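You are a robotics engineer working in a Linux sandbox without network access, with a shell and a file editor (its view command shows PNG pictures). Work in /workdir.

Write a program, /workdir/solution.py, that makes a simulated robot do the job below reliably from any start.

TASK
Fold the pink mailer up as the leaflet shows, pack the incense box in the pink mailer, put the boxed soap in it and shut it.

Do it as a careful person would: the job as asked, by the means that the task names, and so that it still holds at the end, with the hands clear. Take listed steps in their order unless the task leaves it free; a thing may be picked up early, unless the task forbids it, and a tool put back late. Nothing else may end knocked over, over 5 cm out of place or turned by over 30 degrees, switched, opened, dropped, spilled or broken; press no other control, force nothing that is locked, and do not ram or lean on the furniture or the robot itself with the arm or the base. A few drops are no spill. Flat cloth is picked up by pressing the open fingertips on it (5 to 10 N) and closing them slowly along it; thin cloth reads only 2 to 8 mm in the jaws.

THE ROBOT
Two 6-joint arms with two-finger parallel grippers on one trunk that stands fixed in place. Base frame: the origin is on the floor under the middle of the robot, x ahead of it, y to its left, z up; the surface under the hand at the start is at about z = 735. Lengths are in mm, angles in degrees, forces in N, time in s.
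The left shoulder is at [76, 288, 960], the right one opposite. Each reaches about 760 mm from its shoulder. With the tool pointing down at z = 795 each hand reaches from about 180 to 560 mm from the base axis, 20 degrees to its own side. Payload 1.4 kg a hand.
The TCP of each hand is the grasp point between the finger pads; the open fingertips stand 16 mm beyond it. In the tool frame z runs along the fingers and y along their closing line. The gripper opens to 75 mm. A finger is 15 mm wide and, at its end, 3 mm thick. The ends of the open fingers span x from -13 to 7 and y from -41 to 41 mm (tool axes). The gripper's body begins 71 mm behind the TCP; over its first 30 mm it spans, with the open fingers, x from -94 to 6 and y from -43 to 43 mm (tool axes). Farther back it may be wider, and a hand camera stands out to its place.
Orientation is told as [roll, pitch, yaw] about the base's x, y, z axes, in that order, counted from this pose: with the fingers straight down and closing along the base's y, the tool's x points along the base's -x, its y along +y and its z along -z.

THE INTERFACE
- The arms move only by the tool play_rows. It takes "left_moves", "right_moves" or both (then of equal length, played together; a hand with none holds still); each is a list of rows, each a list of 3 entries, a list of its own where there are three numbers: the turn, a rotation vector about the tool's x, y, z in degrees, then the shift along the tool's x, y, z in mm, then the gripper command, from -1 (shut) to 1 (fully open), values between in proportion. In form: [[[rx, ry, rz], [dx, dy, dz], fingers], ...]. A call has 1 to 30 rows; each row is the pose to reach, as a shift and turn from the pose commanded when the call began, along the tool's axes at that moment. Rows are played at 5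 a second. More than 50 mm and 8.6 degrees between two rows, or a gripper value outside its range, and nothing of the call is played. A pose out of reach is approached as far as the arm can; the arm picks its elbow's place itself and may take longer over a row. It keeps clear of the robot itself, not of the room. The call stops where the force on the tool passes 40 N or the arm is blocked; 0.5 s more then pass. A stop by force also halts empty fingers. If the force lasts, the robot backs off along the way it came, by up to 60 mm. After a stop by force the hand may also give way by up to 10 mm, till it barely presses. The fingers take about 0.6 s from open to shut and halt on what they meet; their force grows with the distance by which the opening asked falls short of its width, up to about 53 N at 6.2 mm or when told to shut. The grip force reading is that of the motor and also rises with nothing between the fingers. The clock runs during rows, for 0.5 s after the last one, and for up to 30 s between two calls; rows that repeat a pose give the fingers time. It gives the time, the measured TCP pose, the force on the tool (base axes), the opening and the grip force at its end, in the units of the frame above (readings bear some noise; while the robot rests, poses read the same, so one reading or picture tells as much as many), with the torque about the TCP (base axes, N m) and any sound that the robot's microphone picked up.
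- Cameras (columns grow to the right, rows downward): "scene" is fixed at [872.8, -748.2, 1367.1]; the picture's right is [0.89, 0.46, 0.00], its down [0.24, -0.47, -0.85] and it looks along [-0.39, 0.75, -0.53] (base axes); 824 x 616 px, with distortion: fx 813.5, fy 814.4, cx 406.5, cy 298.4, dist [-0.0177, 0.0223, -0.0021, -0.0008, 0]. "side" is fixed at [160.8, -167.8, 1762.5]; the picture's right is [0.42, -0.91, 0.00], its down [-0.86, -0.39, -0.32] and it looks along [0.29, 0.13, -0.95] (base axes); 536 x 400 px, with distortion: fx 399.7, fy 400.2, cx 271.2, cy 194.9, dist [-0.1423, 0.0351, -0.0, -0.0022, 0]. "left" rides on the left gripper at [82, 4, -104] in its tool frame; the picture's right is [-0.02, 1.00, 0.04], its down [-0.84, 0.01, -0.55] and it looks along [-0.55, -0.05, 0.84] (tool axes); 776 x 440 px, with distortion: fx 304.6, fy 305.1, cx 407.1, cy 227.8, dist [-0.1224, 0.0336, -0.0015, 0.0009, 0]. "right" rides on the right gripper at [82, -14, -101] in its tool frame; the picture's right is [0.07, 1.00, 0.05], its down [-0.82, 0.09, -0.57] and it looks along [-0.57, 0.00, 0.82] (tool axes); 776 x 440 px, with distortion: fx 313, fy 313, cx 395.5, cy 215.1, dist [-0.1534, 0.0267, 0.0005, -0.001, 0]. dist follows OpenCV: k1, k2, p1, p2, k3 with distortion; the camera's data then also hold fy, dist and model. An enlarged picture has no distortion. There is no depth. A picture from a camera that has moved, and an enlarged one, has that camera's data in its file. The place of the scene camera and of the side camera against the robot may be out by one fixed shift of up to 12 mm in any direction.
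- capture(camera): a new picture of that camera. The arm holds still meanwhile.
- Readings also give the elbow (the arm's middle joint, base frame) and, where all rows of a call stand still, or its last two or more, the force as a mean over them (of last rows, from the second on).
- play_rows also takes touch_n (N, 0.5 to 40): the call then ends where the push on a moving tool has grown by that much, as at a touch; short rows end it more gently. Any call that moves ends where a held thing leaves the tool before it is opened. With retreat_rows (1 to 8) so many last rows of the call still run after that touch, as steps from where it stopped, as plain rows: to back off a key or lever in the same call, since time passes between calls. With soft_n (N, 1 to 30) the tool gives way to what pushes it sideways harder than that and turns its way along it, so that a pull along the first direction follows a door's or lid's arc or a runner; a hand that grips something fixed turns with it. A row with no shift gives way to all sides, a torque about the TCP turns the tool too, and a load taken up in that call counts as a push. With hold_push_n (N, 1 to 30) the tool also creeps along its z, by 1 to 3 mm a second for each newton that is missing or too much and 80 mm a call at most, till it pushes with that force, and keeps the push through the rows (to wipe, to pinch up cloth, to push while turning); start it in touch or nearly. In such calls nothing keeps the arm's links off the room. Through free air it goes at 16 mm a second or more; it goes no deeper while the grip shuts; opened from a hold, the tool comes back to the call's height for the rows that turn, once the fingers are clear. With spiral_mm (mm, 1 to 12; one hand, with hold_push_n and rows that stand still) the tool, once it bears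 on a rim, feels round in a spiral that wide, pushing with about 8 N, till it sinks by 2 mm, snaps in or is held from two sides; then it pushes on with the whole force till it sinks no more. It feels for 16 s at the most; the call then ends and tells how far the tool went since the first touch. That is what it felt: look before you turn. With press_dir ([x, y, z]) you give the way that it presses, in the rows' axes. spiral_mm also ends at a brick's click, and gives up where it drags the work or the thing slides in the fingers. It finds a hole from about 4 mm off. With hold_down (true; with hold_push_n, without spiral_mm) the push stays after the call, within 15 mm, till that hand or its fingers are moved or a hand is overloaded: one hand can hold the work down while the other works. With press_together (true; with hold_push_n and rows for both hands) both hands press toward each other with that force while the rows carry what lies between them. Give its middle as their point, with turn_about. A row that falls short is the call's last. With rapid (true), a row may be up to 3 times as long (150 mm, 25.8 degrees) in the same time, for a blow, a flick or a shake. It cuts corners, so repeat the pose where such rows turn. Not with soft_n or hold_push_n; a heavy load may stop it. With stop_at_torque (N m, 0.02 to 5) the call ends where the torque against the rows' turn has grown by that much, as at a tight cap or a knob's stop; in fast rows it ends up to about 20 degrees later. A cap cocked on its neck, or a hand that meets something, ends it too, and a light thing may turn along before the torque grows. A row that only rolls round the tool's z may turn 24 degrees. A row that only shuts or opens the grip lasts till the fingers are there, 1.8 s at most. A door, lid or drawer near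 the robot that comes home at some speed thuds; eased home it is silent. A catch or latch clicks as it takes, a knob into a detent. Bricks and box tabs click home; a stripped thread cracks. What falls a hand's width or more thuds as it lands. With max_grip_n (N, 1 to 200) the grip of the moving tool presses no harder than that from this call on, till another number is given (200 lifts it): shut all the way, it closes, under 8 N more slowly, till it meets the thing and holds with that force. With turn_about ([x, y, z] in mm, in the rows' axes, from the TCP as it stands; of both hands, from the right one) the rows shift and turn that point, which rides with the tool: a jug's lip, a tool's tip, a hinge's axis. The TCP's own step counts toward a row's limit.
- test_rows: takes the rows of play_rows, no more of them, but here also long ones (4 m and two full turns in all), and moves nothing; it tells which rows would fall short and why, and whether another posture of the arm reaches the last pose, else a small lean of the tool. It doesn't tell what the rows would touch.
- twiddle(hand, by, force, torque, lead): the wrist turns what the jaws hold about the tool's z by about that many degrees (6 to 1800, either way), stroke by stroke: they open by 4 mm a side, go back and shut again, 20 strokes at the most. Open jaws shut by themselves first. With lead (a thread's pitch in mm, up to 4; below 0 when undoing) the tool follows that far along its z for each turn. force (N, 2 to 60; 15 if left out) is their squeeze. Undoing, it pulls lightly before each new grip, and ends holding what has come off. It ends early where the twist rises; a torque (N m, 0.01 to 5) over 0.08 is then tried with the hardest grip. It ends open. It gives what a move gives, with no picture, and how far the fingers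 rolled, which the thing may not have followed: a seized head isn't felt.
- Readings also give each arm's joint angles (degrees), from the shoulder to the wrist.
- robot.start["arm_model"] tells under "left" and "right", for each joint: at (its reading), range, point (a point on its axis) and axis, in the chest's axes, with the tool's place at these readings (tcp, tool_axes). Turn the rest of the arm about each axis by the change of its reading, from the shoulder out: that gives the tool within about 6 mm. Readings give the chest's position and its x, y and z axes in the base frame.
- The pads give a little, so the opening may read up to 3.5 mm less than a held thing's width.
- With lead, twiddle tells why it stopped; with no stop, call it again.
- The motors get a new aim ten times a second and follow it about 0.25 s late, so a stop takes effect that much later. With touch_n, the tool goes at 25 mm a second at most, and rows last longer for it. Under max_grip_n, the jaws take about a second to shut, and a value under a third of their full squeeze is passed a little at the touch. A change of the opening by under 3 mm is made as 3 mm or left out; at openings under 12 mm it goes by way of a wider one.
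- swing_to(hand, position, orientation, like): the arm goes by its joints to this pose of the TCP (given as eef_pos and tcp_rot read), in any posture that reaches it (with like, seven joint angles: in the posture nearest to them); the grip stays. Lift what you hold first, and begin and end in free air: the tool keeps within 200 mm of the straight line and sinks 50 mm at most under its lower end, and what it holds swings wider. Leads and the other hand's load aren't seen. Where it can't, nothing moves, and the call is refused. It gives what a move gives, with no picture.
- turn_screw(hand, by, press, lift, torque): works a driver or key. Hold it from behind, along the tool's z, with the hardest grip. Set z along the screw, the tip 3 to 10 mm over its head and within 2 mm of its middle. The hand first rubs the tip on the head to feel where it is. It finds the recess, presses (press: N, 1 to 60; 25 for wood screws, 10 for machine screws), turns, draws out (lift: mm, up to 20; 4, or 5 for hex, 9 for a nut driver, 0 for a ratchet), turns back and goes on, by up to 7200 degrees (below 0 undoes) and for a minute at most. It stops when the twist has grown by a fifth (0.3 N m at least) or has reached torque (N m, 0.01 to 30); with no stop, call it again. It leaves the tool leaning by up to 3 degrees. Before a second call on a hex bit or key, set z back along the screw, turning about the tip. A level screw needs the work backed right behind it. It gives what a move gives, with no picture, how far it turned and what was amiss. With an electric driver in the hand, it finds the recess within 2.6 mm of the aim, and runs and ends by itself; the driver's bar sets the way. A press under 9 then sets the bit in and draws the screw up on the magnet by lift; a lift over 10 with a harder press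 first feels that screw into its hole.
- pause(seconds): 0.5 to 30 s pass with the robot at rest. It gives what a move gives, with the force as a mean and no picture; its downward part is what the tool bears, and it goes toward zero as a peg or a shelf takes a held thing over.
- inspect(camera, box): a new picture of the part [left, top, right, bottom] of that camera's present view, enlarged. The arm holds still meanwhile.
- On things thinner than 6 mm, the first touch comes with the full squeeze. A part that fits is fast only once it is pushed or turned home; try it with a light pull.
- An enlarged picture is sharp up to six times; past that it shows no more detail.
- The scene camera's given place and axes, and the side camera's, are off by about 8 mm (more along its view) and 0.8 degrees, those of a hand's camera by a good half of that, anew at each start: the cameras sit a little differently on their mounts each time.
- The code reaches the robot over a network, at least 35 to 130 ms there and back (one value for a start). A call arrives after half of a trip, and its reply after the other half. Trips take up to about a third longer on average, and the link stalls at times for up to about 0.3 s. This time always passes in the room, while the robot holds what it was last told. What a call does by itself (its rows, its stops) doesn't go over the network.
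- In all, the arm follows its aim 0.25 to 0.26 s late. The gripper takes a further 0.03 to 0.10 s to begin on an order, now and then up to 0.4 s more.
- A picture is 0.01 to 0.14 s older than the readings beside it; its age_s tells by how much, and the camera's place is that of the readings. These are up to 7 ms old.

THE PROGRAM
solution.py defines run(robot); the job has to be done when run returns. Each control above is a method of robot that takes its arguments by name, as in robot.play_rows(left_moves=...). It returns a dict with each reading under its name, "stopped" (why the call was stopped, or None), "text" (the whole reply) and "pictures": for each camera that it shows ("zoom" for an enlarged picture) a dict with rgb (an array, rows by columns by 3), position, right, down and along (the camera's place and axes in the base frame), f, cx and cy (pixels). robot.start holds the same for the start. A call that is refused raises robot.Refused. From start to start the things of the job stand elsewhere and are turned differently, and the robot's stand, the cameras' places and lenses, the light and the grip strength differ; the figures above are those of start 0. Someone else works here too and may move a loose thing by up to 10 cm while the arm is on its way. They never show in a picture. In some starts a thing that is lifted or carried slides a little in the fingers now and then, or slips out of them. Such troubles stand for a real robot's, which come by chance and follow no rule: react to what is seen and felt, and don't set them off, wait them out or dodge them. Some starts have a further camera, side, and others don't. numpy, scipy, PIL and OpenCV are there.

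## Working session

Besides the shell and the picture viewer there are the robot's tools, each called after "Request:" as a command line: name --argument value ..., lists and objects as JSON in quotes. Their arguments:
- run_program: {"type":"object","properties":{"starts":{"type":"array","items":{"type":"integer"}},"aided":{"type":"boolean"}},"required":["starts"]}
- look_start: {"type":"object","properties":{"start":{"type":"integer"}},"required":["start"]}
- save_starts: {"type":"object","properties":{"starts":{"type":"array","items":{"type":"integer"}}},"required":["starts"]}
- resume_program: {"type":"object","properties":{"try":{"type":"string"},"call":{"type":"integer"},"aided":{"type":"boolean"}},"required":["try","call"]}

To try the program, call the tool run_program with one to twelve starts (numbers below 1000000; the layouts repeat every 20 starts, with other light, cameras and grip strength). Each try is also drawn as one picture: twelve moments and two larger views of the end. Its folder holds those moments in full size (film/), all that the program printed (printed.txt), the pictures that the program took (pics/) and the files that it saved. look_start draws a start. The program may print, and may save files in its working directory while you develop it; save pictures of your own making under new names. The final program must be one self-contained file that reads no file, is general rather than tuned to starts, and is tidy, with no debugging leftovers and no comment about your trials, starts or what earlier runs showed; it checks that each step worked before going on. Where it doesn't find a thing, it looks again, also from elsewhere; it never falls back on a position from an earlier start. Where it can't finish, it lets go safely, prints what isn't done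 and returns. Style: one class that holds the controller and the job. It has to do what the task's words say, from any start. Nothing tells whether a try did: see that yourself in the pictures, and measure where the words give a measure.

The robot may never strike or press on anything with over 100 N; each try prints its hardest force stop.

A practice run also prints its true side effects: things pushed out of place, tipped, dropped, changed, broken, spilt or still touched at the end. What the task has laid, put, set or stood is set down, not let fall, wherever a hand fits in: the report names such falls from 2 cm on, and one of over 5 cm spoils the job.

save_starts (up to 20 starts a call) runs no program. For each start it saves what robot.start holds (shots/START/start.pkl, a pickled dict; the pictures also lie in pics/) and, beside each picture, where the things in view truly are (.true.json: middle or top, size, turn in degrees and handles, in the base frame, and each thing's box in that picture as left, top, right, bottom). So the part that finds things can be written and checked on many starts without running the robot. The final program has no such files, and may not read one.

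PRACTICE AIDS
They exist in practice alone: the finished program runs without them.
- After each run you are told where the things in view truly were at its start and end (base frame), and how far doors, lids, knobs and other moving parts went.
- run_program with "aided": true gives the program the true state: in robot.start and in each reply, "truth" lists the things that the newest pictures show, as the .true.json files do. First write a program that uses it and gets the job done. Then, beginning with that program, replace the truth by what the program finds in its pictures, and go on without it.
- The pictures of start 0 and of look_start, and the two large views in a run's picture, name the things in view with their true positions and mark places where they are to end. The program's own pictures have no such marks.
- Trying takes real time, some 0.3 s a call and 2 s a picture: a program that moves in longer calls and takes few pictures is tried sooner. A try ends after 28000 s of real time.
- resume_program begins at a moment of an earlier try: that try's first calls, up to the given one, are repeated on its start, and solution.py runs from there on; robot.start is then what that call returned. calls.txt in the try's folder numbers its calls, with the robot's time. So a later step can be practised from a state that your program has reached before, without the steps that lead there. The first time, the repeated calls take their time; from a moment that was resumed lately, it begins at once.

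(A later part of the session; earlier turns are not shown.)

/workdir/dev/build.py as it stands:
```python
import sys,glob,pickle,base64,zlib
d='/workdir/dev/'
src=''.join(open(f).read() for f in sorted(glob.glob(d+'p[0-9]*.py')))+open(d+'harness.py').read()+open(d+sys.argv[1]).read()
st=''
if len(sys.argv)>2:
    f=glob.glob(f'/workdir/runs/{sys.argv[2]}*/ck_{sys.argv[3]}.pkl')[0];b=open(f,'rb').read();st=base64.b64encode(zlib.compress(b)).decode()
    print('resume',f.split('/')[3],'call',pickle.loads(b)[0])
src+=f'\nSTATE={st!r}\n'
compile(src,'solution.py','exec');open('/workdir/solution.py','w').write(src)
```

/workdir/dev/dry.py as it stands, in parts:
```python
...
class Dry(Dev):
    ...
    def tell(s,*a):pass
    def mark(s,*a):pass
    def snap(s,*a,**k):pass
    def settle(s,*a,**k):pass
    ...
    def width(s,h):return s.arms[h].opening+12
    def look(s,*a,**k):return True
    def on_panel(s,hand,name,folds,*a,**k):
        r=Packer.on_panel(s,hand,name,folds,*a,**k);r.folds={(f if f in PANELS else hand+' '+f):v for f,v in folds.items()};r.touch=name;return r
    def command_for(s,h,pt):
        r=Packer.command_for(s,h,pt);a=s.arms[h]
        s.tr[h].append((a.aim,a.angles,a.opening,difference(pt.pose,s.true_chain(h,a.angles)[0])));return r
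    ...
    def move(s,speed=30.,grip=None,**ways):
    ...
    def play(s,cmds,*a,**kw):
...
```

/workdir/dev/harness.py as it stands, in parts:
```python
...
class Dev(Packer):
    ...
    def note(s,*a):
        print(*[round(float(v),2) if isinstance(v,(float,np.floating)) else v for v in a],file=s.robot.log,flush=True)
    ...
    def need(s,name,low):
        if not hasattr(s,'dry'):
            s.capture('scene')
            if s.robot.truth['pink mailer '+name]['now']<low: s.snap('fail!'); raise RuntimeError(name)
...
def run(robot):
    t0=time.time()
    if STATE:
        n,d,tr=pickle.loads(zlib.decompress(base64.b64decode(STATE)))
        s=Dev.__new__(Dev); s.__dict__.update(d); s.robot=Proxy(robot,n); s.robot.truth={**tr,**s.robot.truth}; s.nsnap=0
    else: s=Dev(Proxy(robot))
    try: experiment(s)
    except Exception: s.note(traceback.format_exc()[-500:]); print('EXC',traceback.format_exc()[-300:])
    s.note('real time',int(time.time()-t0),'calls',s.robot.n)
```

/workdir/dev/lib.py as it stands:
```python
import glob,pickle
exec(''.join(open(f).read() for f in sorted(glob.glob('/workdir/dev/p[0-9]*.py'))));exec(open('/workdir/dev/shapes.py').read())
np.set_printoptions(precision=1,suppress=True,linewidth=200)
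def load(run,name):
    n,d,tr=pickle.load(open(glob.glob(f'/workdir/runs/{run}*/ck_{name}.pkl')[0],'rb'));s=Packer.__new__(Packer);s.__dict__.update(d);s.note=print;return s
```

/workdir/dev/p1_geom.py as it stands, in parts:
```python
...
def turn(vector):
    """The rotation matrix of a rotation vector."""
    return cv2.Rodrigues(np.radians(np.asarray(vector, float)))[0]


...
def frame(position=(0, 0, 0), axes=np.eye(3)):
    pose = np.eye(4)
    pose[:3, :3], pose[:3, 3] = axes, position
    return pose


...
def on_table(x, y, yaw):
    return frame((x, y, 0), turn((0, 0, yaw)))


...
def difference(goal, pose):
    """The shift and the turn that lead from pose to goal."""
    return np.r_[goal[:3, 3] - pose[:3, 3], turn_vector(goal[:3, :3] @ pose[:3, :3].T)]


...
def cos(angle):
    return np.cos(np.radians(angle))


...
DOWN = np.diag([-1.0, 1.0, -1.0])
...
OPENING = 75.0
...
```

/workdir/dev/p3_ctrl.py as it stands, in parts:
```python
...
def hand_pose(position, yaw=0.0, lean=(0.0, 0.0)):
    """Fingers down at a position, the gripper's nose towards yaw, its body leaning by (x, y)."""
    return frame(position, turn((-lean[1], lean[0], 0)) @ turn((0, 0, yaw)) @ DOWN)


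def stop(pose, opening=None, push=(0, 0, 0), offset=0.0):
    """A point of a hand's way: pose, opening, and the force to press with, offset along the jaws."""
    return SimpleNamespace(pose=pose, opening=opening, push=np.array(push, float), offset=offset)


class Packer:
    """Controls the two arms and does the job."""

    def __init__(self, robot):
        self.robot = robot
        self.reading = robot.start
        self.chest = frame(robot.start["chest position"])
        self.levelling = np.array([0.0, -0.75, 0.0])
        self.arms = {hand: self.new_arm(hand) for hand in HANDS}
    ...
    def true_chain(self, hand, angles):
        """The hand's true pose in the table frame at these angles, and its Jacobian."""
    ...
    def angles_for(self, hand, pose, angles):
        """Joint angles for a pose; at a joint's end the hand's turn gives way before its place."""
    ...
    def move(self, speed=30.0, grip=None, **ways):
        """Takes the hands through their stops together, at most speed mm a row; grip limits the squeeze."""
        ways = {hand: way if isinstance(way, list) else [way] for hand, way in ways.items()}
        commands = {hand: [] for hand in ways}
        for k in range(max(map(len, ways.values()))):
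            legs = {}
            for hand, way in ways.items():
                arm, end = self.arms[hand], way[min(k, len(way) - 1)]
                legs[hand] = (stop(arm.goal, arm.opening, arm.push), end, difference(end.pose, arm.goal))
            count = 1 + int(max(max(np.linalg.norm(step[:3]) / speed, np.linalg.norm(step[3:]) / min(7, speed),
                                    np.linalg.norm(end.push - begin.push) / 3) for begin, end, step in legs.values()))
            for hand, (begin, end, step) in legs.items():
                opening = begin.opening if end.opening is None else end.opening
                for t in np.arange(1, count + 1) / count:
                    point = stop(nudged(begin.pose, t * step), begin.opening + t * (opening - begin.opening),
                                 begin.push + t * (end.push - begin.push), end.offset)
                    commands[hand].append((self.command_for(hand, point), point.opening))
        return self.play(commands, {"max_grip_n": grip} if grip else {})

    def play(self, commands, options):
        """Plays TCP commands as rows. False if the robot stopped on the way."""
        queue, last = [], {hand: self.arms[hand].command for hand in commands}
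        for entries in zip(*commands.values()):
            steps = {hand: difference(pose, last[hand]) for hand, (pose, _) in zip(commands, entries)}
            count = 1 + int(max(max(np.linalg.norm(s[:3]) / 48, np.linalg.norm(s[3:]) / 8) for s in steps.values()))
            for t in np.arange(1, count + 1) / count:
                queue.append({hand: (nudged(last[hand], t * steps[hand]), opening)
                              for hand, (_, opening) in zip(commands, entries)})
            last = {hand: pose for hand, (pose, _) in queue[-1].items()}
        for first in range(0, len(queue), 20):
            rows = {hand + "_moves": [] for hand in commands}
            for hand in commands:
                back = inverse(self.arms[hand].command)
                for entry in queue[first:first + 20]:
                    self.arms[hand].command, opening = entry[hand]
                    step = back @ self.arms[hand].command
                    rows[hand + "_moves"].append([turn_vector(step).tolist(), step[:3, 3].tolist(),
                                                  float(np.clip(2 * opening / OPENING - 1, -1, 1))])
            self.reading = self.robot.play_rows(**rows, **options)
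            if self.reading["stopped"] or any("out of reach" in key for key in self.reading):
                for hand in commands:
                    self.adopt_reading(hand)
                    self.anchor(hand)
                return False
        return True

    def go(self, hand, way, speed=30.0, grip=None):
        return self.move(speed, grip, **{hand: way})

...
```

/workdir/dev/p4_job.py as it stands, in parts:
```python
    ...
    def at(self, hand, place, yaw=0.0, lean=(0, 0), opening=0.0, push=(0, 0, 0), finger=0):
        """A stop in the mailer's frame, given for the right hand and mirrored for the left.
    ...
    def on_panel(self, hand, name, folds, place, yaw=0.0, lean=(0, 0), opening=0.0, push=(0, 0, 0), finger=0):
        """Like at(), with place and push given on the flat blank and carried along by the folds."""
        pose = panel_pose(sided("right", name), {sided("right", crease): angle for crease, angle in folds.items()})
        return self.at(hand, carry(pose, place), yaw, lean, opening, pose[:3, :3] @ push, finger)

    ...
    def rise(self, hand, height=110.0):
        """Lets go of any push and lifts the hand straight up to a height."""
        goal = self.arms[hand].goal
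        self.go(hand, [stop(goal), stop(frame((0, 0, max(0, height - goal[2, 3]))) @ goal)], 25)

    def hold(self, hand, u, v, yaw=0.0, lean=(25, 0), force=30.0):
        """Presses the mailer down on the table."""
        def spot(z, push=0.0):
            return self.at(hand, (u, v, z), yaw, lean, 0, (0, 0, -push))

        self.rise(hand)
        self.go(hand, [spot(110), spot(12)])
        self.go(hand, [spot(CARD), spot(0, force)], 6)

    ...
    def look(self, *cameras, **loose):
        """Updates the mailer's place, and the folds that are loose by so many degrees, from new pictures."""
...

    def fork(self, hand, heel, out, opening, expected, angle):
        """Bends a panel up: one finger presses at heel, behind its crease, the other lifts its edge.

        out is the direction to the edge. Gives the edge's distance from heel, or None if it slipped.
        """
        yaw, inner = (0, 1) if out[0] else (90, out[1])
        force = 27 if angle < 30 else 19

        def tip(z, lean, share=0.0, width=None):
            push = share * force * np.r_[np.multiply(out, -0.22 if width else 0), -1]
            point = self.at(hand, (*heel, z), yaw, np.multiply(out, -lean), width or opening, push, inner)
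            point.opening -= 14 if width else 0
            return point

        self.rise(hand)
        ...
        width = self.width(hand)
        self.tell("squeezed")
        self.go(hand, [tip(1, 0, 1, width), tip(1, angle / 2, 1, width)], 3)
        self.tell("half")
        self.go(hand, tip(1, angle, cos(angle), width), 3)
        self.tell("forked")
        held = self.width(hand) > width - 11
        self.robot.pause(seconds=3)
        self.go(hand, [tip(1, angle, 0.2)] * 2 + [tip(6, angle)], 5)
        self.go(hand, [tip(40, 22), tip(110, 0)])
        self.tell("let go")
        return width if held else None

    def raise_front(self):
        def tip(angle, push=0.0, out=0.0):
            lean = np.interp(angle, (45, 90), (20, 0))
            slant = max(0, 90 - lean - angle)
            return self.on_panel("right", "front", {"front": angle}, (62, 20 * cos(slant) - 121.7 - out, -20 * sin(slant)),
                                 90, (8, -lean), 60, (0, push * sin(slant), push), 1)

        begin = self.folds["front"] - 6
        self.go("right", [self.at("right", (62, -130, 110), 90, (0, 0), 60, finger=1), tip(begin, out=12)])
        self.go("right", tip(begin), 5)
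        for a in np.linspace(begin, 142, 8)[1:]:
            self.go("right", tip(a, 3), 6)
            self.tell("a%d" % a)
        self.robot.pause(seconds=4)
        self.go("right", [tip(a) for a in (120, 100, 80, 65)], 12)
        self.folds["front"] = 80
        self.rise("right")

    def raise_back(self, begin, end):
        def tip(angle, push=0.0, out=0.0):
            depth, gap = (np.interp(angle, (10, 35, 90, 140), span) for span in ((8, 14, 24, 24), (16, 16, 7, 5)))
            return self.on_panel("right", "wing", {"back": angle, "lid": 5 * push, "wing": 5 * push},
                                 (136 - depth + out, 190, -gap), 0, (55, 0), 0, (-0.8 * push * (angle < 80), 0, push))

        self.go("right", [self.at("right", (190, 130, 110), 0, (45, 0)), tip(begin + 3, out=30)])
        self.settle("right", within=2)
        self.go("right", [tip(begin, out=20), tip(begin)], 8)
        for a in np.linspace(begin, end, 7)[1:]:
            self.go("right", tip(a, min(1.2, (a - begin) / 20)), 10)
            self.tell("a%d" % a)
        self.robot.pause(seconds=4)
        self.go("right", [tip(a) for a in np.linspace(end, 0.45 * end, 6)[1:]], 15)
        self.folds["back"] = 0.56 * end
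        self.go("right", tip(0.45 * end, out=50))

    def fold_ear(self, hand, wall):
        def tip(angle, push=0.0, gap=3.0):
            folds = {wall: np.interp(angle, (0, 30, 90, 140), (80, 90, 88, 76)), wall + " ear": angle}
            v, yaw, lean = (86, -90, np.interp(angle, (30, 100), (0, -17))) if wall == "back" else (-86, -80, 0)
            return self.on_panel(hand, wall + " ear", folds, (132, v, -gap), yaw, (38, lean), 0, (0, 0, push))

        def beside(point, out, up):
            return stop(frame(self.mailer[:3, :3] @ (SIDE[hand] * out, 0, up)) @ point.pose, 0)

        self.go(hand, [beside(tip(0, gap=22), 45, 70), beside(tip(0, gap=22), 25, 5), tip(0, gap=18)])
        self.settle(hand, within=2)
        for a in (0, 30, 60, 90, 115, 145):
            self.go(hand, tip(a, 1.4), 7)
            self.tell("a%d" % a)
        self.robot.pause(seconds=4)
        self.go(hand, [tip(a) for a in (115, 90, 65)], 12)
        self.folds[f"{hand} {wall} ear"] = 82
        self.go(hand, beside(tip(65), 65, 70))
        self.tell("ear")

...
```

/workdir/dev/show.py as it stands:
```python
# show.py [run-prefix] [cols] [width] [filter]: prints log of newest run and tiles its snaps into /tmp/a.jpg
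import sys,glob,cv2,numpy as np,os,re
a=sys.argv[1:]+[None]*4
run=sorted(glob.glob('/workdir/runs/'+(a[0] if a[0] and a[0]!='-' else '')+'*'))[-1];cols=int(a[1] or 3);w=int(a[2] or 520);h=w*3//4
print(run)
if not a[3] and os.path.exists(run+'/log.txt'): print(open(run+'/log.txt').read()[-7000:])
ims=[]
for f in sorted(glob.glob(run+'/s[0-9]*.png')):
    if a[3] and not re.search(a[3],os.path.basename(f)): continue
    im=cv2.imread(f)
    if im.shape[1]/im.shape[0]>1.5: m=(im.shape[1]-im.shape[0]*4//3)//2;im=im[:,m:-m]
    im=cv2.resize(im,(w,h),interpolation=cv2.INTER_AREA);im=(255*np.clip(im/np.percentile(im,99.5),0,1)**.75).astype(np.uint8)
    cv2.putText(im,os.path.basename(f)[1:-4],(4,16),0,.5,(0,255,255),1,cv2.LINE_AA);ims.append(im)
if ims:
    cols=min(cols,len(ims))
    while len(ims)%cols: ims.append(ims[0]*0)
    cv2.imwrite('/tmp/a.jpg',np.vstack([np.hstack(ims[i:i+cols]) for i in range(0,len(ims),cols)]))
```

```bash
cd /workdir; python3 dev/show.py - 3 600
```

```text
/workdir/runs/031_start14
look 394 {'x': 370.3, 'y': -5.0, 'yaw': -95.2, 'floor': 0.3, 'front': 0.5, 'back': -0.0}
over [384, -1, 745] y-95 t0 | R 104.6,85.4,10.2 e 0.6,0.0,0.1 F 0,0,-1 w75.0 g0
squeezed [384, -2, 745] y-95 t0 | R 104.2,83.6,-5.7 e 0.2,0.7,-3.9 F -0,5,24 w67.2 g14
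half B:15 Rbe:9 | R 105.4,78.8,2.9 e 1.4,-2.1,-4.8 F -1,7,24 w66.6 g17
forked B:27 | R 105.6,75.7,8.6 e 1.6,-3.3,-5.5 F -1,8,22 w65.3 g11
let go [376, -1, 745] y-94 t0 B:6 lid:-1 Rbe:0 | R 103.9,88.2,110.4 e -0.1,2.7,0.4 F -2,1,0 w75.0 g0
== mark b0 call 112 t 145.6
look 382 {'x': 362.1, 'y': -4.2, 'yaw': -94.2, 'floor': 0.4, 'front': 0.3, 'back': 5.4}
over | R 105.8,85.2,9.6 e -0.2,-0.2,-0.5 F -0,0,-2 w75.0 g0
squeezed | R 103.3,86.0,-2.8 e -2.7,3.1,-1.0 F -0,4,16 w66.8 g8
half [368, -1, 745] y-94 t0 B:30 Rbe:3 | R 104.7,76.5,8.5 e -1.3,-2.7,-4.5 F -1,6,14 w56.1 g9
forked [364, -1, 745] y-93 t0 B:49 | R 104.4,67.9,17.3 e -1.6,-5.0,-6.0 F -1,4,13 w55.9 g8
let go [364, -1, 745] y-94 t0 B:17 Rbe:1 | R 106.7,86.4,109.6 e 0.7,0.9,-0.4 F 1,-3,-1 w75.0 g0
== mark b1 call 125 t 167.0
look 257 {'x': 351.8, 'y': -4.4, 'yaw': -93.8, 'floor': 0.4, 'front': -0.7, 'back': 17.3}
over | R 29.6,-88.1,9.7 e -0.4,0.2,-0.3 F -0,0,-0 w75.0 g0
squeezed [362, -1, 745] y-94 t0 | R 31.3,-89.6,-2.5 e 1.3,-3.7,-0.8 F -0,-4,26 w68.9 g16
half F:15 | R 31.7,-85.9,5.7 e 1.7,-1.2,-2.1 F 2,-9,26 w68.2 g12
  ! 134 play_rows {'stopped': 'stopped in row 4 (right hand): the force on the tool passed its limit at 40 N (the readings are from after the stop);
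forked [363, -1, 745] y-94 t0 F:7 | R 34.7,-92.3,20.6 e 0.1,-0.1,-0.6 F -0,0,-0 w63.4 g0
let go [365, -1, 745] y-94 t0 | R 31.6,-88.7,110.0 e 1.6,-0.2,0.0 F -1,1,1 w75.0 g0
look 249 {'x': 354.1, 'y': -4.1, 'yaw': -93.8, 'floor': 1.1, 'front': 2.9, 'back': 18.4}
over | R 30.0,-88.1,10.3 e -0.0,0.3,0.2 F 1,-1,1 w75.0 g0
squeezed [363, -1, 745] y-94 t0 | R 30.9,-90.9,-1.4 e 0.9,-5.7,0.2 F 0,-5,21 w65.5 g10
half [364, -1, 745] y-94 t0 F:31 | R 30.8,-85.8,11.1 e 0.8,-4.1,-1.4 F 3,-8,20 w61.9 g7
forked [367, -1, 745] y-94 t0 F:49 | R 30.1,-77.0,19.9 e 0.1,-1.3,-2.6 F 2,-8,14 w59.2 g7
let go [368, -1, 745] y-94 t0 F:24 | R 29.5,-88.7,110.2 e -0.5,-0.2,0.2 F -1,1,-1 w74.8 g0
look 250 {'x': 357.1, 'y': -3.7, 'yaw': -93.9, 'floor': 0.3, 'front': 21.4, 'back': 17.2}
over | R 29.3,-87.9,9.7 e -0.7,0.5,-0.4 F 0,-0,1 w74.8 g0
squeezed [367, -1, 745] y-94 t0 F:31 | R 29.2,-85.7,-1.4 e -0.8,-4.0,0.0 F -1,-4,19 w55.4 g6
half F:69 | R 29.9,-76.1,7.2 e -0.1,0.8,-3.5 F 2,-8,19 w42.2 g0
forked F:88 | R 29.3,-70.9,13.7 e -0.7,1.0,-5.5 F 2,-7,13 w41.8 g0
let go [368, -1, 745] y-94 t0 F:48 | R 30.4,-88.7,110.1 e 0.4,-0.2,0.1 F -2,0,-1 w74.8 g0
== mark f1 call 163 t 230.1
look 300 {'x': 356.7, 'y': -3.2, 'yaw': -94.0, 'front': 47.4, 'back': 16.7, 'floor': -0.1}
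a55 F:65 | L -45.6,0.7,-6.1 e -1.0,-9.7,-6.1 F -1,0,29 w0.0 g41 | R 60.6,-49.5,45.0 e -1.9,11.8,3.9 F -1,-1,-1 w61.7 g0
a70 F:77 | R 60.6,-40.4,45.7 e -1.7,8.6,0.9 F -0,-2,-1 w58.8 g1
a84 F:87 | R 60.8,-31.9,43.7 e -1.3,3.7,-1.4 F 1,-4,-1 w59.0 g1
a98 F:92 | R 60.8,-27.1,41.8 e -1.2,-3.3,-2.1 F 2,-6,0 w59.0 g2
a113 F:101 | R 61.1,-20.1,40.6 e -0.9,-6.6,-0.7 F -1,-5,2 w59.0 g2
a127 F:115 | R 60.9,-11.6,37.8 e -1.1,-7.4,1.6 F 1,-5,3 w59.0 g1
a142 F:133 | R 61.0,-0.8,31.5 e -1.0,-4.5,2.6 F -2,-2,3 w59.0 g2
front F:76 | R 63.7,-53.9,110.5 e 1.3,-0.4,0.5 F 0,1,-1 w58.8 g0
== mark front call 181 t 257.9
look 348 {'x': 356.1, 'y': -2.9, 'yaw': -93.8, 'front': 75.8, 'back': 17.0}
a20 [369, -1, 745] y-94 t0 B:22 Rw:2 | L -47.1,-37.9,-5.6 e -2.4,-10.6,-5.6 F -0,1,28 w0.0 g41 | R 126.1,184.1,31.7 e -0.1,-2.9,-2.9 F 0,-0,-0 w0.0 g14
a28 B:28 lid:0 Rw:6 | R 125.8,175.4,51.2 e 1.1,-3.8,-5.3 F 2,2,-2 w0.0 g13
a37 B:35 lid:2 Rw:11 | R 125.3,164.0,68.8 e 2.1,-3.9,-7.5 F 2,2,-3 w0.0 g14
a45 B:40 Rw:16 | R 124.1,151.8,81.8 e 2.6,-3.2,-10.2 F 2,3,-1 w0.0 g13
a53 B:44 lid:3 Rw:29 | R 120.4,137.2,94.9 e 0.5,-2.6,-10.7 F 1,0,-2 w0.0 g13
a62 B:50 lid:4 Rw:32 | R 120.0,123.3,107.0 e 1.7,0.5,-9.6 F 2,2,-0 w0.0 g14
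b2 B:24 lid:1 Rw:15 | R 173.2,184.5,45.5 e -0.5,1.5,-1.8 F -2,-3,0 w0.0 g14
fail! F:76 B:24 Rbe:1 Rw:15
e 929, in run
    try: experiment(s)
         ~~~~~~~~~~^^^
  File "solution.py", line 945, in experiment
    s.raise_back(12,62); s.tell('b2'); s.need('back wall',28); s.mark('b2')
                                       ~~~~~~^^^^^^^^^^^^^^^^
  File "solution.py", line 893, in need
    if s.robot.truth['pink mailer '+name]['now']<low: s.snap('fail!'); raise RuntimeError(name)
                                                                       ^^^^^^^^^^^^^^^^^^^^^^^^
RuntimeError: back wall

real time 220 calls 201
```

```bash
cd /workdir
python3 - <<'E'
s=open('dev/p3_ctrl.py').read()
s=s.replace('''    return frame(position, turn((-lean[1], lean[0], 0)) @ turn((0, 0, yaw)) @ DOWN)''','''    forward, aside, _ = np.array([*lean, 0]) @ turn((0, 0, yaw))
    return frame(position, turn((0, 0, yaw)) @ turn((-aside, 0, 0)) @ turn((0, forward, 0)) @ DOWN)''')
s=s.replace("np.linalg.norm(end.push - begin.push) / 3) for","(np.linalg.norm(end.push) - np.linalg.norm(begin.push)) / 3)\n                                for")
open('dev/p3_ctrl.py','w').write(s)
E
cat > /tmp/t.py <<'E'
exec(open('/workdir/dev/lib.py').read())
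s=load('031','f1')
for x in (320,360,400):
  s.mailer=on_table(x,0,-90)
  for u in (-30,30):
    o=[]
    for roll in (0,10,20,30):
        q=s.arms['right'].angles
        for l in (0,20,40,53):
            p=s.at('right',(u,-59,6),90,(roll,l)).pose;q,_=s.angles_for('right',p,q)
        o.append('%d:%.0f %s'%(roll,np.linalg.norm(difference(p,s.true_chain('right',q)[0])),q[3:].round()))
    print(x,u,*o)
E
python3 /tmp/t.py
```

```text
320 -30 0:12 [ 85.  52. -48.] 10:6 [ 85.  46. -50.] 20:0 [ 83.  40. -52.] 30:0 [ 66.  33. -48.]
320 30 0:8 [ 85.  56. -56.] 10:2 [ 85.  50. -59.] 20:0 [ 79.  43. -59.] 30:0 [ 68.  37. -57.]
360 -30 0:18 [ 85.  54. -49.] 10:12 [ 85.  48. -49.] 20:5 [ 85.  41. -51.] 30:0 [ 81.  35. -52.]
360 30 0:14 [ 85.  58. -56.] 10:8 [ 85.  52. -58.] 20:3 [ 85.  45. -60.] 30:0 [ 80.  38. -61.]
400 -30 0:24 [ 85.  55. -49.] 10:18 [ 85.  49. -48.] 20:11 [ 85.  42. -49.] 30:5 [ 85.  36. -51.]
400 30 0:20 [ 85.  60. -57.] 10:14 [ 85.  53. -57.] 20:9 [ 85.  46. -58.] 30:3 [ 85.  39. -60.]
```

```bash
cd /workdir; python3 - <<'E'
s=open('dev/p4_job.py').read()
s=s.replace("force = 27 if angle < 30 else 19","force = 24 if angle < 30 else 19")
s=s.replace('''        self.go(hand, [tip(1, angle, 0.2)] * 2 + [tip(6, angle)], 5)
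        self.go(hand, [tip(40, 22), tip(110, 0)])''','''        self.go(hand, [tip(1, angle, 0.7)] * 3 + [tip(40, 22), tip(110, 0)])''')
s=s.replace("force=30.0","force=24.0")
a=s.index('    def raise_front(');b=s.index('    def fold_ear')
s=s[:a]+'''    def raise_front(self):
        def tip(v, z, lean, opening, force=0.0):
            return self.at("right", (25, v, z), 90, (28, lean), opening, (0, 0, -force), -1)

        self.go("right", tip(-53, 100, 0, 74))
        self.look("right", floor=10, front=20, back=20)
        self.go("right", tip(-53, 18, 0, 74))
        self.settle("right", within=1.0)
        self.go("right", [tip(-53, 7, 0, 74), tip(-53, 4, 0, 74, 17)], 4)
        for w in (50, 30, 14):
            self.go("right", tip(-55, 4, 0, w, 17), 2.5, 20)
            self.tell("w%d" % w)
        self.go("right", [tip(-58, 4, 0, 0, 10)] * 3, 4, 12)
        self.tell("pinched")
        for a in (25, 45, 56):
            self.go("right", tip(-58 + a / 12, 4, a, 0, 8), 5)
            self.tell("a%d" % a)
        self.robot.pause(seconds=4)
        self.go("right", tip(-59, 10, -5, 0, 3), 6)
        self.tell("back")
        self.go("right", [tip(-44, 12, 0, 30)] * 2 + [tip(-44, 110, 0, 30)])
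        self.folds["front"] = 80

    def raise_back(self, begin, end):
        def tip(angle, push=0.0, out=0.0):
            depth, gap = (np.interp(angle, (5, 30, 90, 140), span) for span in ((9, 18, 28, 35), (14, 18, 7, 5)))
            point = self.on_panel("right", "tuck", {"back": angle, "lid": 11 * push}, (77.6 - depth + out, 252, -gap),
                                  np.interp(angle, (60, 140), (20, 50)), (np.interp(angle, (60, 140), (55, 40)), np.interp(angle, (30, 100), (-15, 10))), 0,
                                  (-0.5 * push * (angle < 80), 0, push))
            point.pose[2, 3] = max(point.pose[2, 3], 5)
            return point

        self.go("right", [self.at("right", (170, 130, 150), 20, (45, -10)), tip(begin + 8, out=70), tip(begin, out=30)])
        self.settle("right", within=2)
        self.go("right", tip(begin), 8)
        for a in np.linspace(begin, end, 7)[1:]:
            self.go("right", tip(a, min(1.1, (a - begin) / 20)), 10)
            self.tell("a%d" % a)
        self.robot.pause(seconds=4)
        self.go("right", [tip(a) for a in np.linspace(end, 0.45 * end, 6)[1:]], 15)
        self.folds["back"] = 0.54 * end
        self.go("right", tip(0.45 * end, out=110))

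'''+s[b:]
open('dev/p4_job.py','w').write(s)
E
cat > dev/e.py <<'E'
def experiment(s):
    for k in range(3):
        s.fork('right',(104,48),(0,1),75,70,25)
        s.look('right',floor=15,back=15)
        if hasattr(s,'dry'): s.folds['back']=12
        if s.folds['back']>9: break
    s.need('back wall',8); s.mark('b1')
    for k in range(2):
        s.folds['front']=(0,10)[k]
        w=s.fork('right',(30,-51),(0,-1),75,7+63*cos(s.folds['front']),41 if k else 23)
    s.folds['front']=25
    s.need('front wall',18); s.mark('f1')
    s.raise_front(); s.tell('front'); s.need('front wall',60); s.mark('front')
    s.go('right',s.at('right',(150,-20,130),60)); s.look('right',front=20,back=20,floor=15); s.hold('left',45,-25,-25,(28,-12)); s.folds['floor']=0; s.look('right',front=20,back=20); s.mark('held')
    s.raise_back(s.folds['back']-5,68); s.tell('b2'); s.need('back wall',28); s.mark('b2')
    s.hold("left", 150, -15, 0, (35, 0))
    s.raise_back(26,144); s.snap('back'); s.need('back wall',60); s.mark('back')
    s.fold_ear('right','back'); s.fold_ear('right','front'); s.snap('ears',('scene','right')); s.mark('ears')
E
python3 dev/build.py e.py 025 over; python3 dev/dry.py 20 5 | grep -v "R~front [0-9] f"
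```

```text
resume 025_start14 call 96
raise_front:767<experiment:953 :: R~lid 5 wrist @0/1
hold:705<experiment:954 :: L~left front ear 4 body @1/2
raise_back:784<experiment:955 :: L~left front ear 4 body @0/3
raise_back:786<experiment:955 :: L~left front ear 4 body @0/1 | R~lid 3 f+ @0/1
raise_back:788<experiment:955 :: L~left front ear 4 body @0/1 | R~lid 3 f+ @0/1
raise_back:788<experiment:955 :: L~left front ear 4 body @0/1
raise_back:788<experiment:955 :: L~left front ear 4 body @0/1 | R~tuck 5 f+ @0/1
raise_back:788<experiment:955 :: L~left front ear 4 body @0/1 | R~tuck 4 f+ @0/1
raise_back:788<experiment:955 :: L~left front ear 4 body @0/1 | R~tuck 4 f+ @0/1
raise_back:788<experiment:955 :: L~left front ear 4 body @0/1 | R~tuck 2 f+ @0/1
raise_back:791<experiment:955 :: L~left front ear 4 body @0/5 | R~tuck 2 f+ @0/5
raise_back:793<experiment:955 :: L~left front ear 4 body @0/1
rise:696<hold:703 :: L~left front ear 4 body @0/2
raise_back:788<experiment:957 :: R~tuck 3 f+ @0/1
raise_back:788<experiment:957 :: R~tuck 2 f+ @0/1
raise_back:788<experiment:957 :: R~tuck 1 f+ @0/1
raise_back:791<experiment:957 :: R~tuck 1 f+ @3/5
dry: rows 514 calls 81
```

```bash
cd /workdir; sed -i "s/s.hold('left',45,-25,-25,(28,-12))/s.hold('left',40,-27,0,(22,-12))/" dev/e.py; sed -i "s/out, 252, -gap/out, 256, -gap/; s/(30, 100), (-15, 10)/(30, 100), (-8, 14)/" dev/p4_job.py; python3 dev/build.py e.py 025 over; python3 dev/dry.py 20 5 | grep -v "R~front [0-9] f\|R~tuck"
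```

```text
resume 025_start14 call 96
raise_front:767<experiment:953 :: R~lid 5 wrist @0/1
dry: rows 515 calls 81
```

Request:
resume_program --try "025_start14" --call 96 --aided true

```text
start 14: the program ran to its end; ended at 231 s after 72 calls; force stops 1, the hardest at 40 N; side effects: none; picture: runs/032_start14/film.png
truly, at the start (base frame, mm): pink mailer middle [419.0, -46.0, 745.0], turned -113.0 degrees; incense box middle [421.0, 310.0, 753.0], turned -90.0 degrees; pink mailer inside top [422.0, -47.0, 747.0], turned -113.0 degrees; boxed soap middle [439.0, -341.0, 754.0], turned -99.0 degrees; pink mailer left front ear middle [383.0, 96.0, 745.0], turned to -0.0 degrees (shut 90.0, open 0.0); pink mailer front wall middle [336.0, -10.0, 745.0], turned to 0.0 degrees (shut 90.0, open 0.0); pink mailer left outer wall middle [468.0, 69.0, 745.0], turned to -0.0 degrees (shut 90.0, open 0.0); pink mailer left wall top middle [482.0, 101.0, 745.0], turned to 0.0 degrees (shut 90.0, open 0.0); pink mailer left inner wall middle [496.0, 133.0, 745.0], turned to 0.0 degrees (shut 90.0, open 0.0); pink mailer right front ear middle [291.0, -117.0, 745.0], turned to -0.0 degrees (shut 90.0, open 0.0); pink mailer left back ear middle [547.0, 26.0, 745.0], turned to 0.0 degrees (shut 90.0, open 0.0); pink mailer back wall middle [502.0, -82.0, 745.0], turned to -0.0 degrees (shut 90.0, open 0.0); pink mailer right outer wall middle [369.0, -160.0, 745.0], turned to -0.0 degrees (shut 90.0, open 0.0); pressing board middle [466.0, 69.0, 638.0], turned -89.0 degrees; pink mailer right wall top middle [355.0, -192.0, 745.0], turned to 0.0 degrees (shut 90.0, open 0.0); pink mailer right back ear middle [454.0, -188.0, 745.0], turned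 to 0.0 degrees (shut 90.0, open 0.0)
truly, at the end (base frame, mm): pink mailer middle [370.0, -2.0, 745.0], turned -96.0 degrees; incense box middle [421.0, 310.0, 753.0], turned -90.0 degrees; pink mailer inside top [374.0, -3.0, 747.0], turned -96.0 degrees; boxed soap middle [439.0, -341.0, 754.0], turned -99.0 degrees; pink mailer front wall middle [281.0, 8.0, 749.0], turned to 7.1 degrees (shut 90.0, open 0.0); pink mailer right front ear middle [269.0, -108.0, 749.0], turned to 0.6 degrees (shut 90.0, open 0.0); pink mailer right outer wall middle [357.0, -127.0, 745.0], turned to 0.1 degrees (shut 90.0, open 0.0); pink mailer left front ear middle [295.0, 123.0, 749.0], turned to 0.0 degrees (shut 90.0, open 0.0); pink mailer right wall top middle [353.0, -161.0, 745.0], turned to 0.1 degrees (shut 90.0, open 0.0); pink mailer left outer wall middle [384.0, 122.0, 745.0], turned to 0.3 degrees (shut 90.0, open 0.0); pink mailer back wall middle [460.0, -12.0, 750.0], turned to 9.2 degrees (shut 90.0, open 0.0); pink mailer right inner wall middle [349.0, -195.0, 745.0], turned to -0.0 degrees (shut 90.0, open 0.0); pink mailer right back ear middle [446.0, -127.0, 750.0], turned to 1.2 degrees (shut 90.0, open 0.0); pink mailer left wall top middle [388.0, 157.0, 745.0], turned to -0.0 degrees (shut 90.0, open 0.0); pink mailer left back ear middle [471.0, 103.0, 750.0], turned to -0.0 degrees (shut 90.0, open 0.0); pink mailer left inner wall middle [392.0, 191.0, 746.0], turned to -0.0 degrees (shut 90.0, open 0.0)
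truly, parts that move: pink mailer left front ear turns from 90 (shut) to 0 (open) degrees: -0 at the start, -0 to -0 on the way, 0 at the end; pink mailer front wall turns from 90 (shut) to 0 (open) degrees: 0 at the start, 0 to 15 on the way, 7.1 at the end; pink mailer left outer wall turns from 90 (shut) to 0 (open) degrees: -0 at the start, -0 to 0.3 on the way, 0.3 at the end; pink mailer left wall top turns from 90 (shut) to 0 (open) degrees: 0 at the start, 0 to 0 on the way, -0 at the end; pink mailer left inner wall turns from 90 (shut) to 0 (open) degrees: 0 at the start, 0 to 0 on the way, -0 at the end; pink mailer right front ear turns from 90 (shut) to 0 (open) degrees: -0 at the start, -0 to 0.6 on the way, 0.6 at the end; pink mailer left back ear turns from 90 (shut) to 0 (open) degrees: 0 at the start, 0 to 0 on the way, -0 at the end; pink mailer back wall turns from 90 (shut) to 0 (open) degrees: -0 at the start, -0 to 33.2 on the way, 9.2 at the end
EXC ; s.mark('f1')
    ~~~~~~^^^^^^^^^^^^^^^^^
  File "solution.py", line 902, in need
    if s.robot.truth['pink mailer '+name]['now']<low: s.snap('fail!'); raise RuntimeError(name)
                                                                       ^^^^^^^^^^^^^^^^^^^^^^^^
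RuntimeError: front wall
```

```bash
cd /workdir; python3 dev/show.py - 3 600
```

```text
/workdir/runs/032_start14
look 390 {'x': 370.2, 'y': -5.0, 'yaw': -95.3, 'floor': 0.4, 'front': 0.4, 'back': -0.1}
over [384, -1, 745] y-95 t0 | R 104.0,85.9,10.4 e -0.0,0.5,0.3 F 1,0,-0 w75.0 g0
squeezed [384, -2, 745] y-95 t0 | R 101.9,86.3,-4.4 e -2.1,3.4,-2.7 F -0,2,21 w65.9 g11
half B:17 Rbe:7 | R 103.9,80.0,3.8 e -0.1,-0.1,-4.3 F -2,6,20 w65.1 g15
forked [383, -1, 745] y-95 t0 B:5 lid:-2 Rbe:0 | R 104.0,73.4,7.4 e -0.0,-4.4,-7.5 F -1,5,19 w52.3 g0
let go [380, -3, 745] y-96 t0 | R 104.4,85.2,109.0 e 0.4,-0.3,-1.0 F 2,-2,-2 w75.0 g0
look 389 {'x': 367.1, 'y': -6.3, 'yaw': -96.1, 'floor': 0.3, 'back': 3.7}
look 379 {'x': 367.0, 'y': -6.2, 'yaw': -96.1, 'floor': 0.4, 'front': 0.4, 'back': 3.8}
over | R 105.5,84.2,10.1 e 1.5,-1.2,0.0 F -0,1,0 w75.0 g0
squeezed | R 103.9,85.3,-4.5 e -0.1,2.4,-2.8 F -0,4,21 w64.3 g10
half [380, -3, 746] y-96 t1 B:23 | R 105.2,79.5,4.0 e 1.2,0.1,-3.9 F -2,7,21 w63.2 g13
forked [375, -2, 745] y-95 t0 B:32 lid:-1 Rbe:3 | R 104.2,76.2,8.6 e 0.2,-0.9,-6.0 F 2,6,17 w55.9 g15
let go [371, -3, 745] y-96 t0 B:8 Rbe:1 | R 104.4,84.6,109.9 e 0.4,-0.9,-0.1 F 2,-3,0 w75.0 g0
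look 377 {'x': 358.4, 'y': -6.1, 'yaw': -96.2, 'floor': 0.3, 'back': 6.8}
look 376 {'x': 358.9, 'y': -5.7, 'yaw': -96.2, 'floor': 0.3, 'front': 0.4, 'back': 7.1}
over | R 103.7,86.1,10.1 e -0.3,0.7,0.1 F -0,1,-1 w75.0 g0
squeezed [372, -3, 745] y-95 t0 B:6 | R 102.9,84.1,-4.1 e -1.1,1.2,-2.4 F 1,4,22 w68.9 g14
half B:24 | R 104.3,79.0,4.2 e 0.3,-2.6,-4.3 F -0,4,22 w66.6 g9
forked [367, -3, 745] y-95 t0 B:33 | R 103.5,76.8,9.4 e -0.5,-2.4,-6.1 F 1,6,17 w56.9 g6
let go [363, -3, 745] y-96 t0 B:9 | R 103.8,85.6,109.4 e -0.2,0.1,-0.6 F 1,-1,-0 w75.0 g0
look 374 {'x': 350.3, 'y': -6.0, 'yaw': -96.3, 'floor': 0.5, 'back': 8.3}
== mark b1 call 140 t 188.2
look 261 {'x': 352.0, 'y': -4.9, 'yaw': -96.6, 'floor': 0.2, 'front': -1.5, 'back': 8.9}
over | R 29.3,-88.3,10.3 e -0.7,0.1,0.2 F 1,-1,-1 w75.0 g0
squeezed [362, -3, 745] y-96 t0 | R 29.4,-89.5,-1.8 e -0.6,-3.6,-0.1 F 0,-4,21 w69.1 g14
half F:15 | R 29.7,-85.7,5.9 e -0.3,-0.9,-2.0 F 1,-8,20 w68.5 g11
forked [363, -3, 745] y-96 t0 F:7 | R 28.9,-79.4,9.9 e -1.1,3.5,-4.6 F 2,-3,20 w54.6 g0
let go [364, -3, 745] y-96 t0 | R 30.5,-89.3,112.6 e 0.5,-0.8,2.6 F -2,0,0 w75.0 g0
look 262 {'x': 352.2, 'y': -4.8, 'yaw': -96.6, 'floor': 0.6, 'front': 3.9, 'back': 9.4}
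over | R 29.7,-88.2,10.9 e -0.3,0.2,0.9 F 0,-0,0 w75.0 g0
squeezed [363, -3, 745] y-96 t0 | R 28.8,-89.2,-1.5 e -1.2,-3.7,0.2 F 0,-3,16 w66.6 g12
  ! 162 play_rows {'stopped': 'stopped in row 9 (right hand): the force on the tool passed its limit at 40 N (the readings are from after the stop);
half [370, -2, 745] y-96 t0 | R 29.5,-90.4,18.7 e -0.3,-1.5,0.4 F -0,1,-1 w59.0 g0
forked | R 28.0,-73.6,17.3 e -2.0,2.5,-5.5 F 2,-6,13 w52.1 g0
let go | R 29.4,-87.0,110.5 e -0.6,1.5,0.5 F -2,1,0 w75.0 g0
fail! F:7 B:9 lid:-1? Rbe:1
Traceback (most recent call last):
  File "solution.py", line 938, in run
    try: experiment(s)
         ~~~~~~~~~~^^^
  File "solution.py", line 952, in experiment
    s.need('front wall',18); s.mark('f1')
    ~~~~~~^^^^^^^^^^^^^^^^^
  File "solution.py", line 902, in need
    if s.robot.truth['pink mailer '+name]['now']<low: s.snap('fail!'); raise RuntimeError(name)
                                                                       ^^^^^^^^^^^^^^^^^^^^^^^^
RuntimeError: front wall

real time 152 calls 168
```

```bash
cd /workdir; python3 - <<'E'
s=open('dev/p3_ctrl.py').read()
s=s.replace('''class Packer:''','''class Interrupted(Exception):
    """A move ended early."""


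class Packer:''')
s=s.replace('''Plays TCP commands as rows. False if the robot stopped on the way."""''','''Plays TCP commands as rows."""''')
s=s.replace('''                return False
        return True
''','''                raise Interrupted
''')
s=s.replace("        return self.play(commands,","        self.play(commands,").replace("        return self.move(speed, grip,","        self.move(speed, grip,")
open('dev/p3_ctrl.py','w').write(s)
s=open('dev/p4_job.py').read()
a=s.index('    def fork(');b=s.index('    def raise_front')
s=s[:a]+'''    def fork(self, hand, name, heel, out, opening=OPENING):
        """Bends a panel up: one finger presses at heel, behind its crease, the other lifts its edge.

        out is the direction to the edge. A flat panel is held by the fingertip's very end, so its stroke is short.
        """
        yaw, inner = (0, 1) if out[0] else (90, out[1])
        force, grip, angle = (25, 15, 24) if self.folds.get(name, 0) < 3 else (19, 8.5, 41)

        def tip(z, lean, share=0.0, width=None):
            push = share * force * np.r_[np.multiply(out, -0.2 if width else 0), -1]
            point = self.at(hand, (*heel, z), yaw, np.multiply(out, -lean), width or opening, push, inner)
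            point.opening -= 14 if width else 0
            return point

        self.go(hand, [tip(110, -4.5), tip(13, -4.5)])
        self.settle(hand, within=1.0)
        self.go(hand, [tip(4, -4.5), tip(1, -4.5, 1)], 4)
        self.go(hand, [tip(1, -4.5, 1, opening - 5)] * 5, 4, grip)
        width = self.width(hand)
        self.tell("squeezed")
        self.go(hand, [tip(1, 0, 1, width), tip(1, 20, 1, width), tip(1, angle, cos(angle), width)], 3)
        self.tell("forked")
        self.robot.pause(seconds=3)
        self.go(hand, [tip(1, angle, 0.7)] * 3 + [tip(40, 22), tip(110, 0)])
        self.tell("let go")

    def loosen(self, hand, name, least, heel, out, opening=OPENING):
        """Forks a panel till it stays up by the least angle."""
        for _ in range(7):
            self.rise(hand)
            self.go(hand, self.at(hand, (*heel, 110), 0 if out[0] else 90, (0, 0), opening))
            self.look(hand, **{"floor": 15, "back": 15, name: 20})
            if self.folds[name] > least:
                return
            try:
                self.fork(hand, name, heel, out, opening)
            except Interrupted:
                self.go(hand, stop(self.arms[hand].goal, opening))

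'''+s[b:]
open('dev/p4_job.py','w').write(s)
s=open('dev/dry.py').read()
s=s.replace("    def look(s,*a,**k):return True\n","    def look(s,*a,**k):\n        for n in k: s.folds.setdefault(n,0)\n    def fork(s,h,n,*a):\n        Packer.fork(s,h,n,*a);s.folds[n]=7 if s.folds.get(n,0)<3 else 21\n")
open('dev/dry.py','w').write(s)
s=open('dev/e.py').read()
a=s.index('    for k');b=s.index("    s.need('front wall',18)")
s=s[:a]+'''    s.loosen('right','back',9,(104,48),(0,1)); s.mark('b1')
    s.loosen('right','front',17,(30,-51),(0,-1))
'''+s[b:]
open('dev/e.py','w').write(s)
s=open('dev/harness.py').read()
s=s.replace("    except Exception:","    except RuntimeError as e: s.note('FAILED',e)\n    except Exception:").replace("print('EXC',traceback.format_exc()[-300:])","print('EXC')")
open('dev/harness.py','w').write(s)
E
python3 dev/build.py e.py 025 over; python3 dev/dry.py 20 5 | grep -v "R~front [0-9] f\|R~tuck"
```

```text
resume 025_start14 call 96
fork:735<loosen:756 :: R~right wing 2 f- @1/2
fork:737<loosen:756 :: R~right wing 0 f- @1/2
fork:738<loosen:756 :: R~right back ear 2 f- @4/5
fork:741<loosen:756 :: R~back 1 f- @0/3 | R~right back ear 1 f- @0/3
raise_front:775<experiment:954 :: R~lid 1 wrist @0/1
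dry: rows 580 calls 89
```

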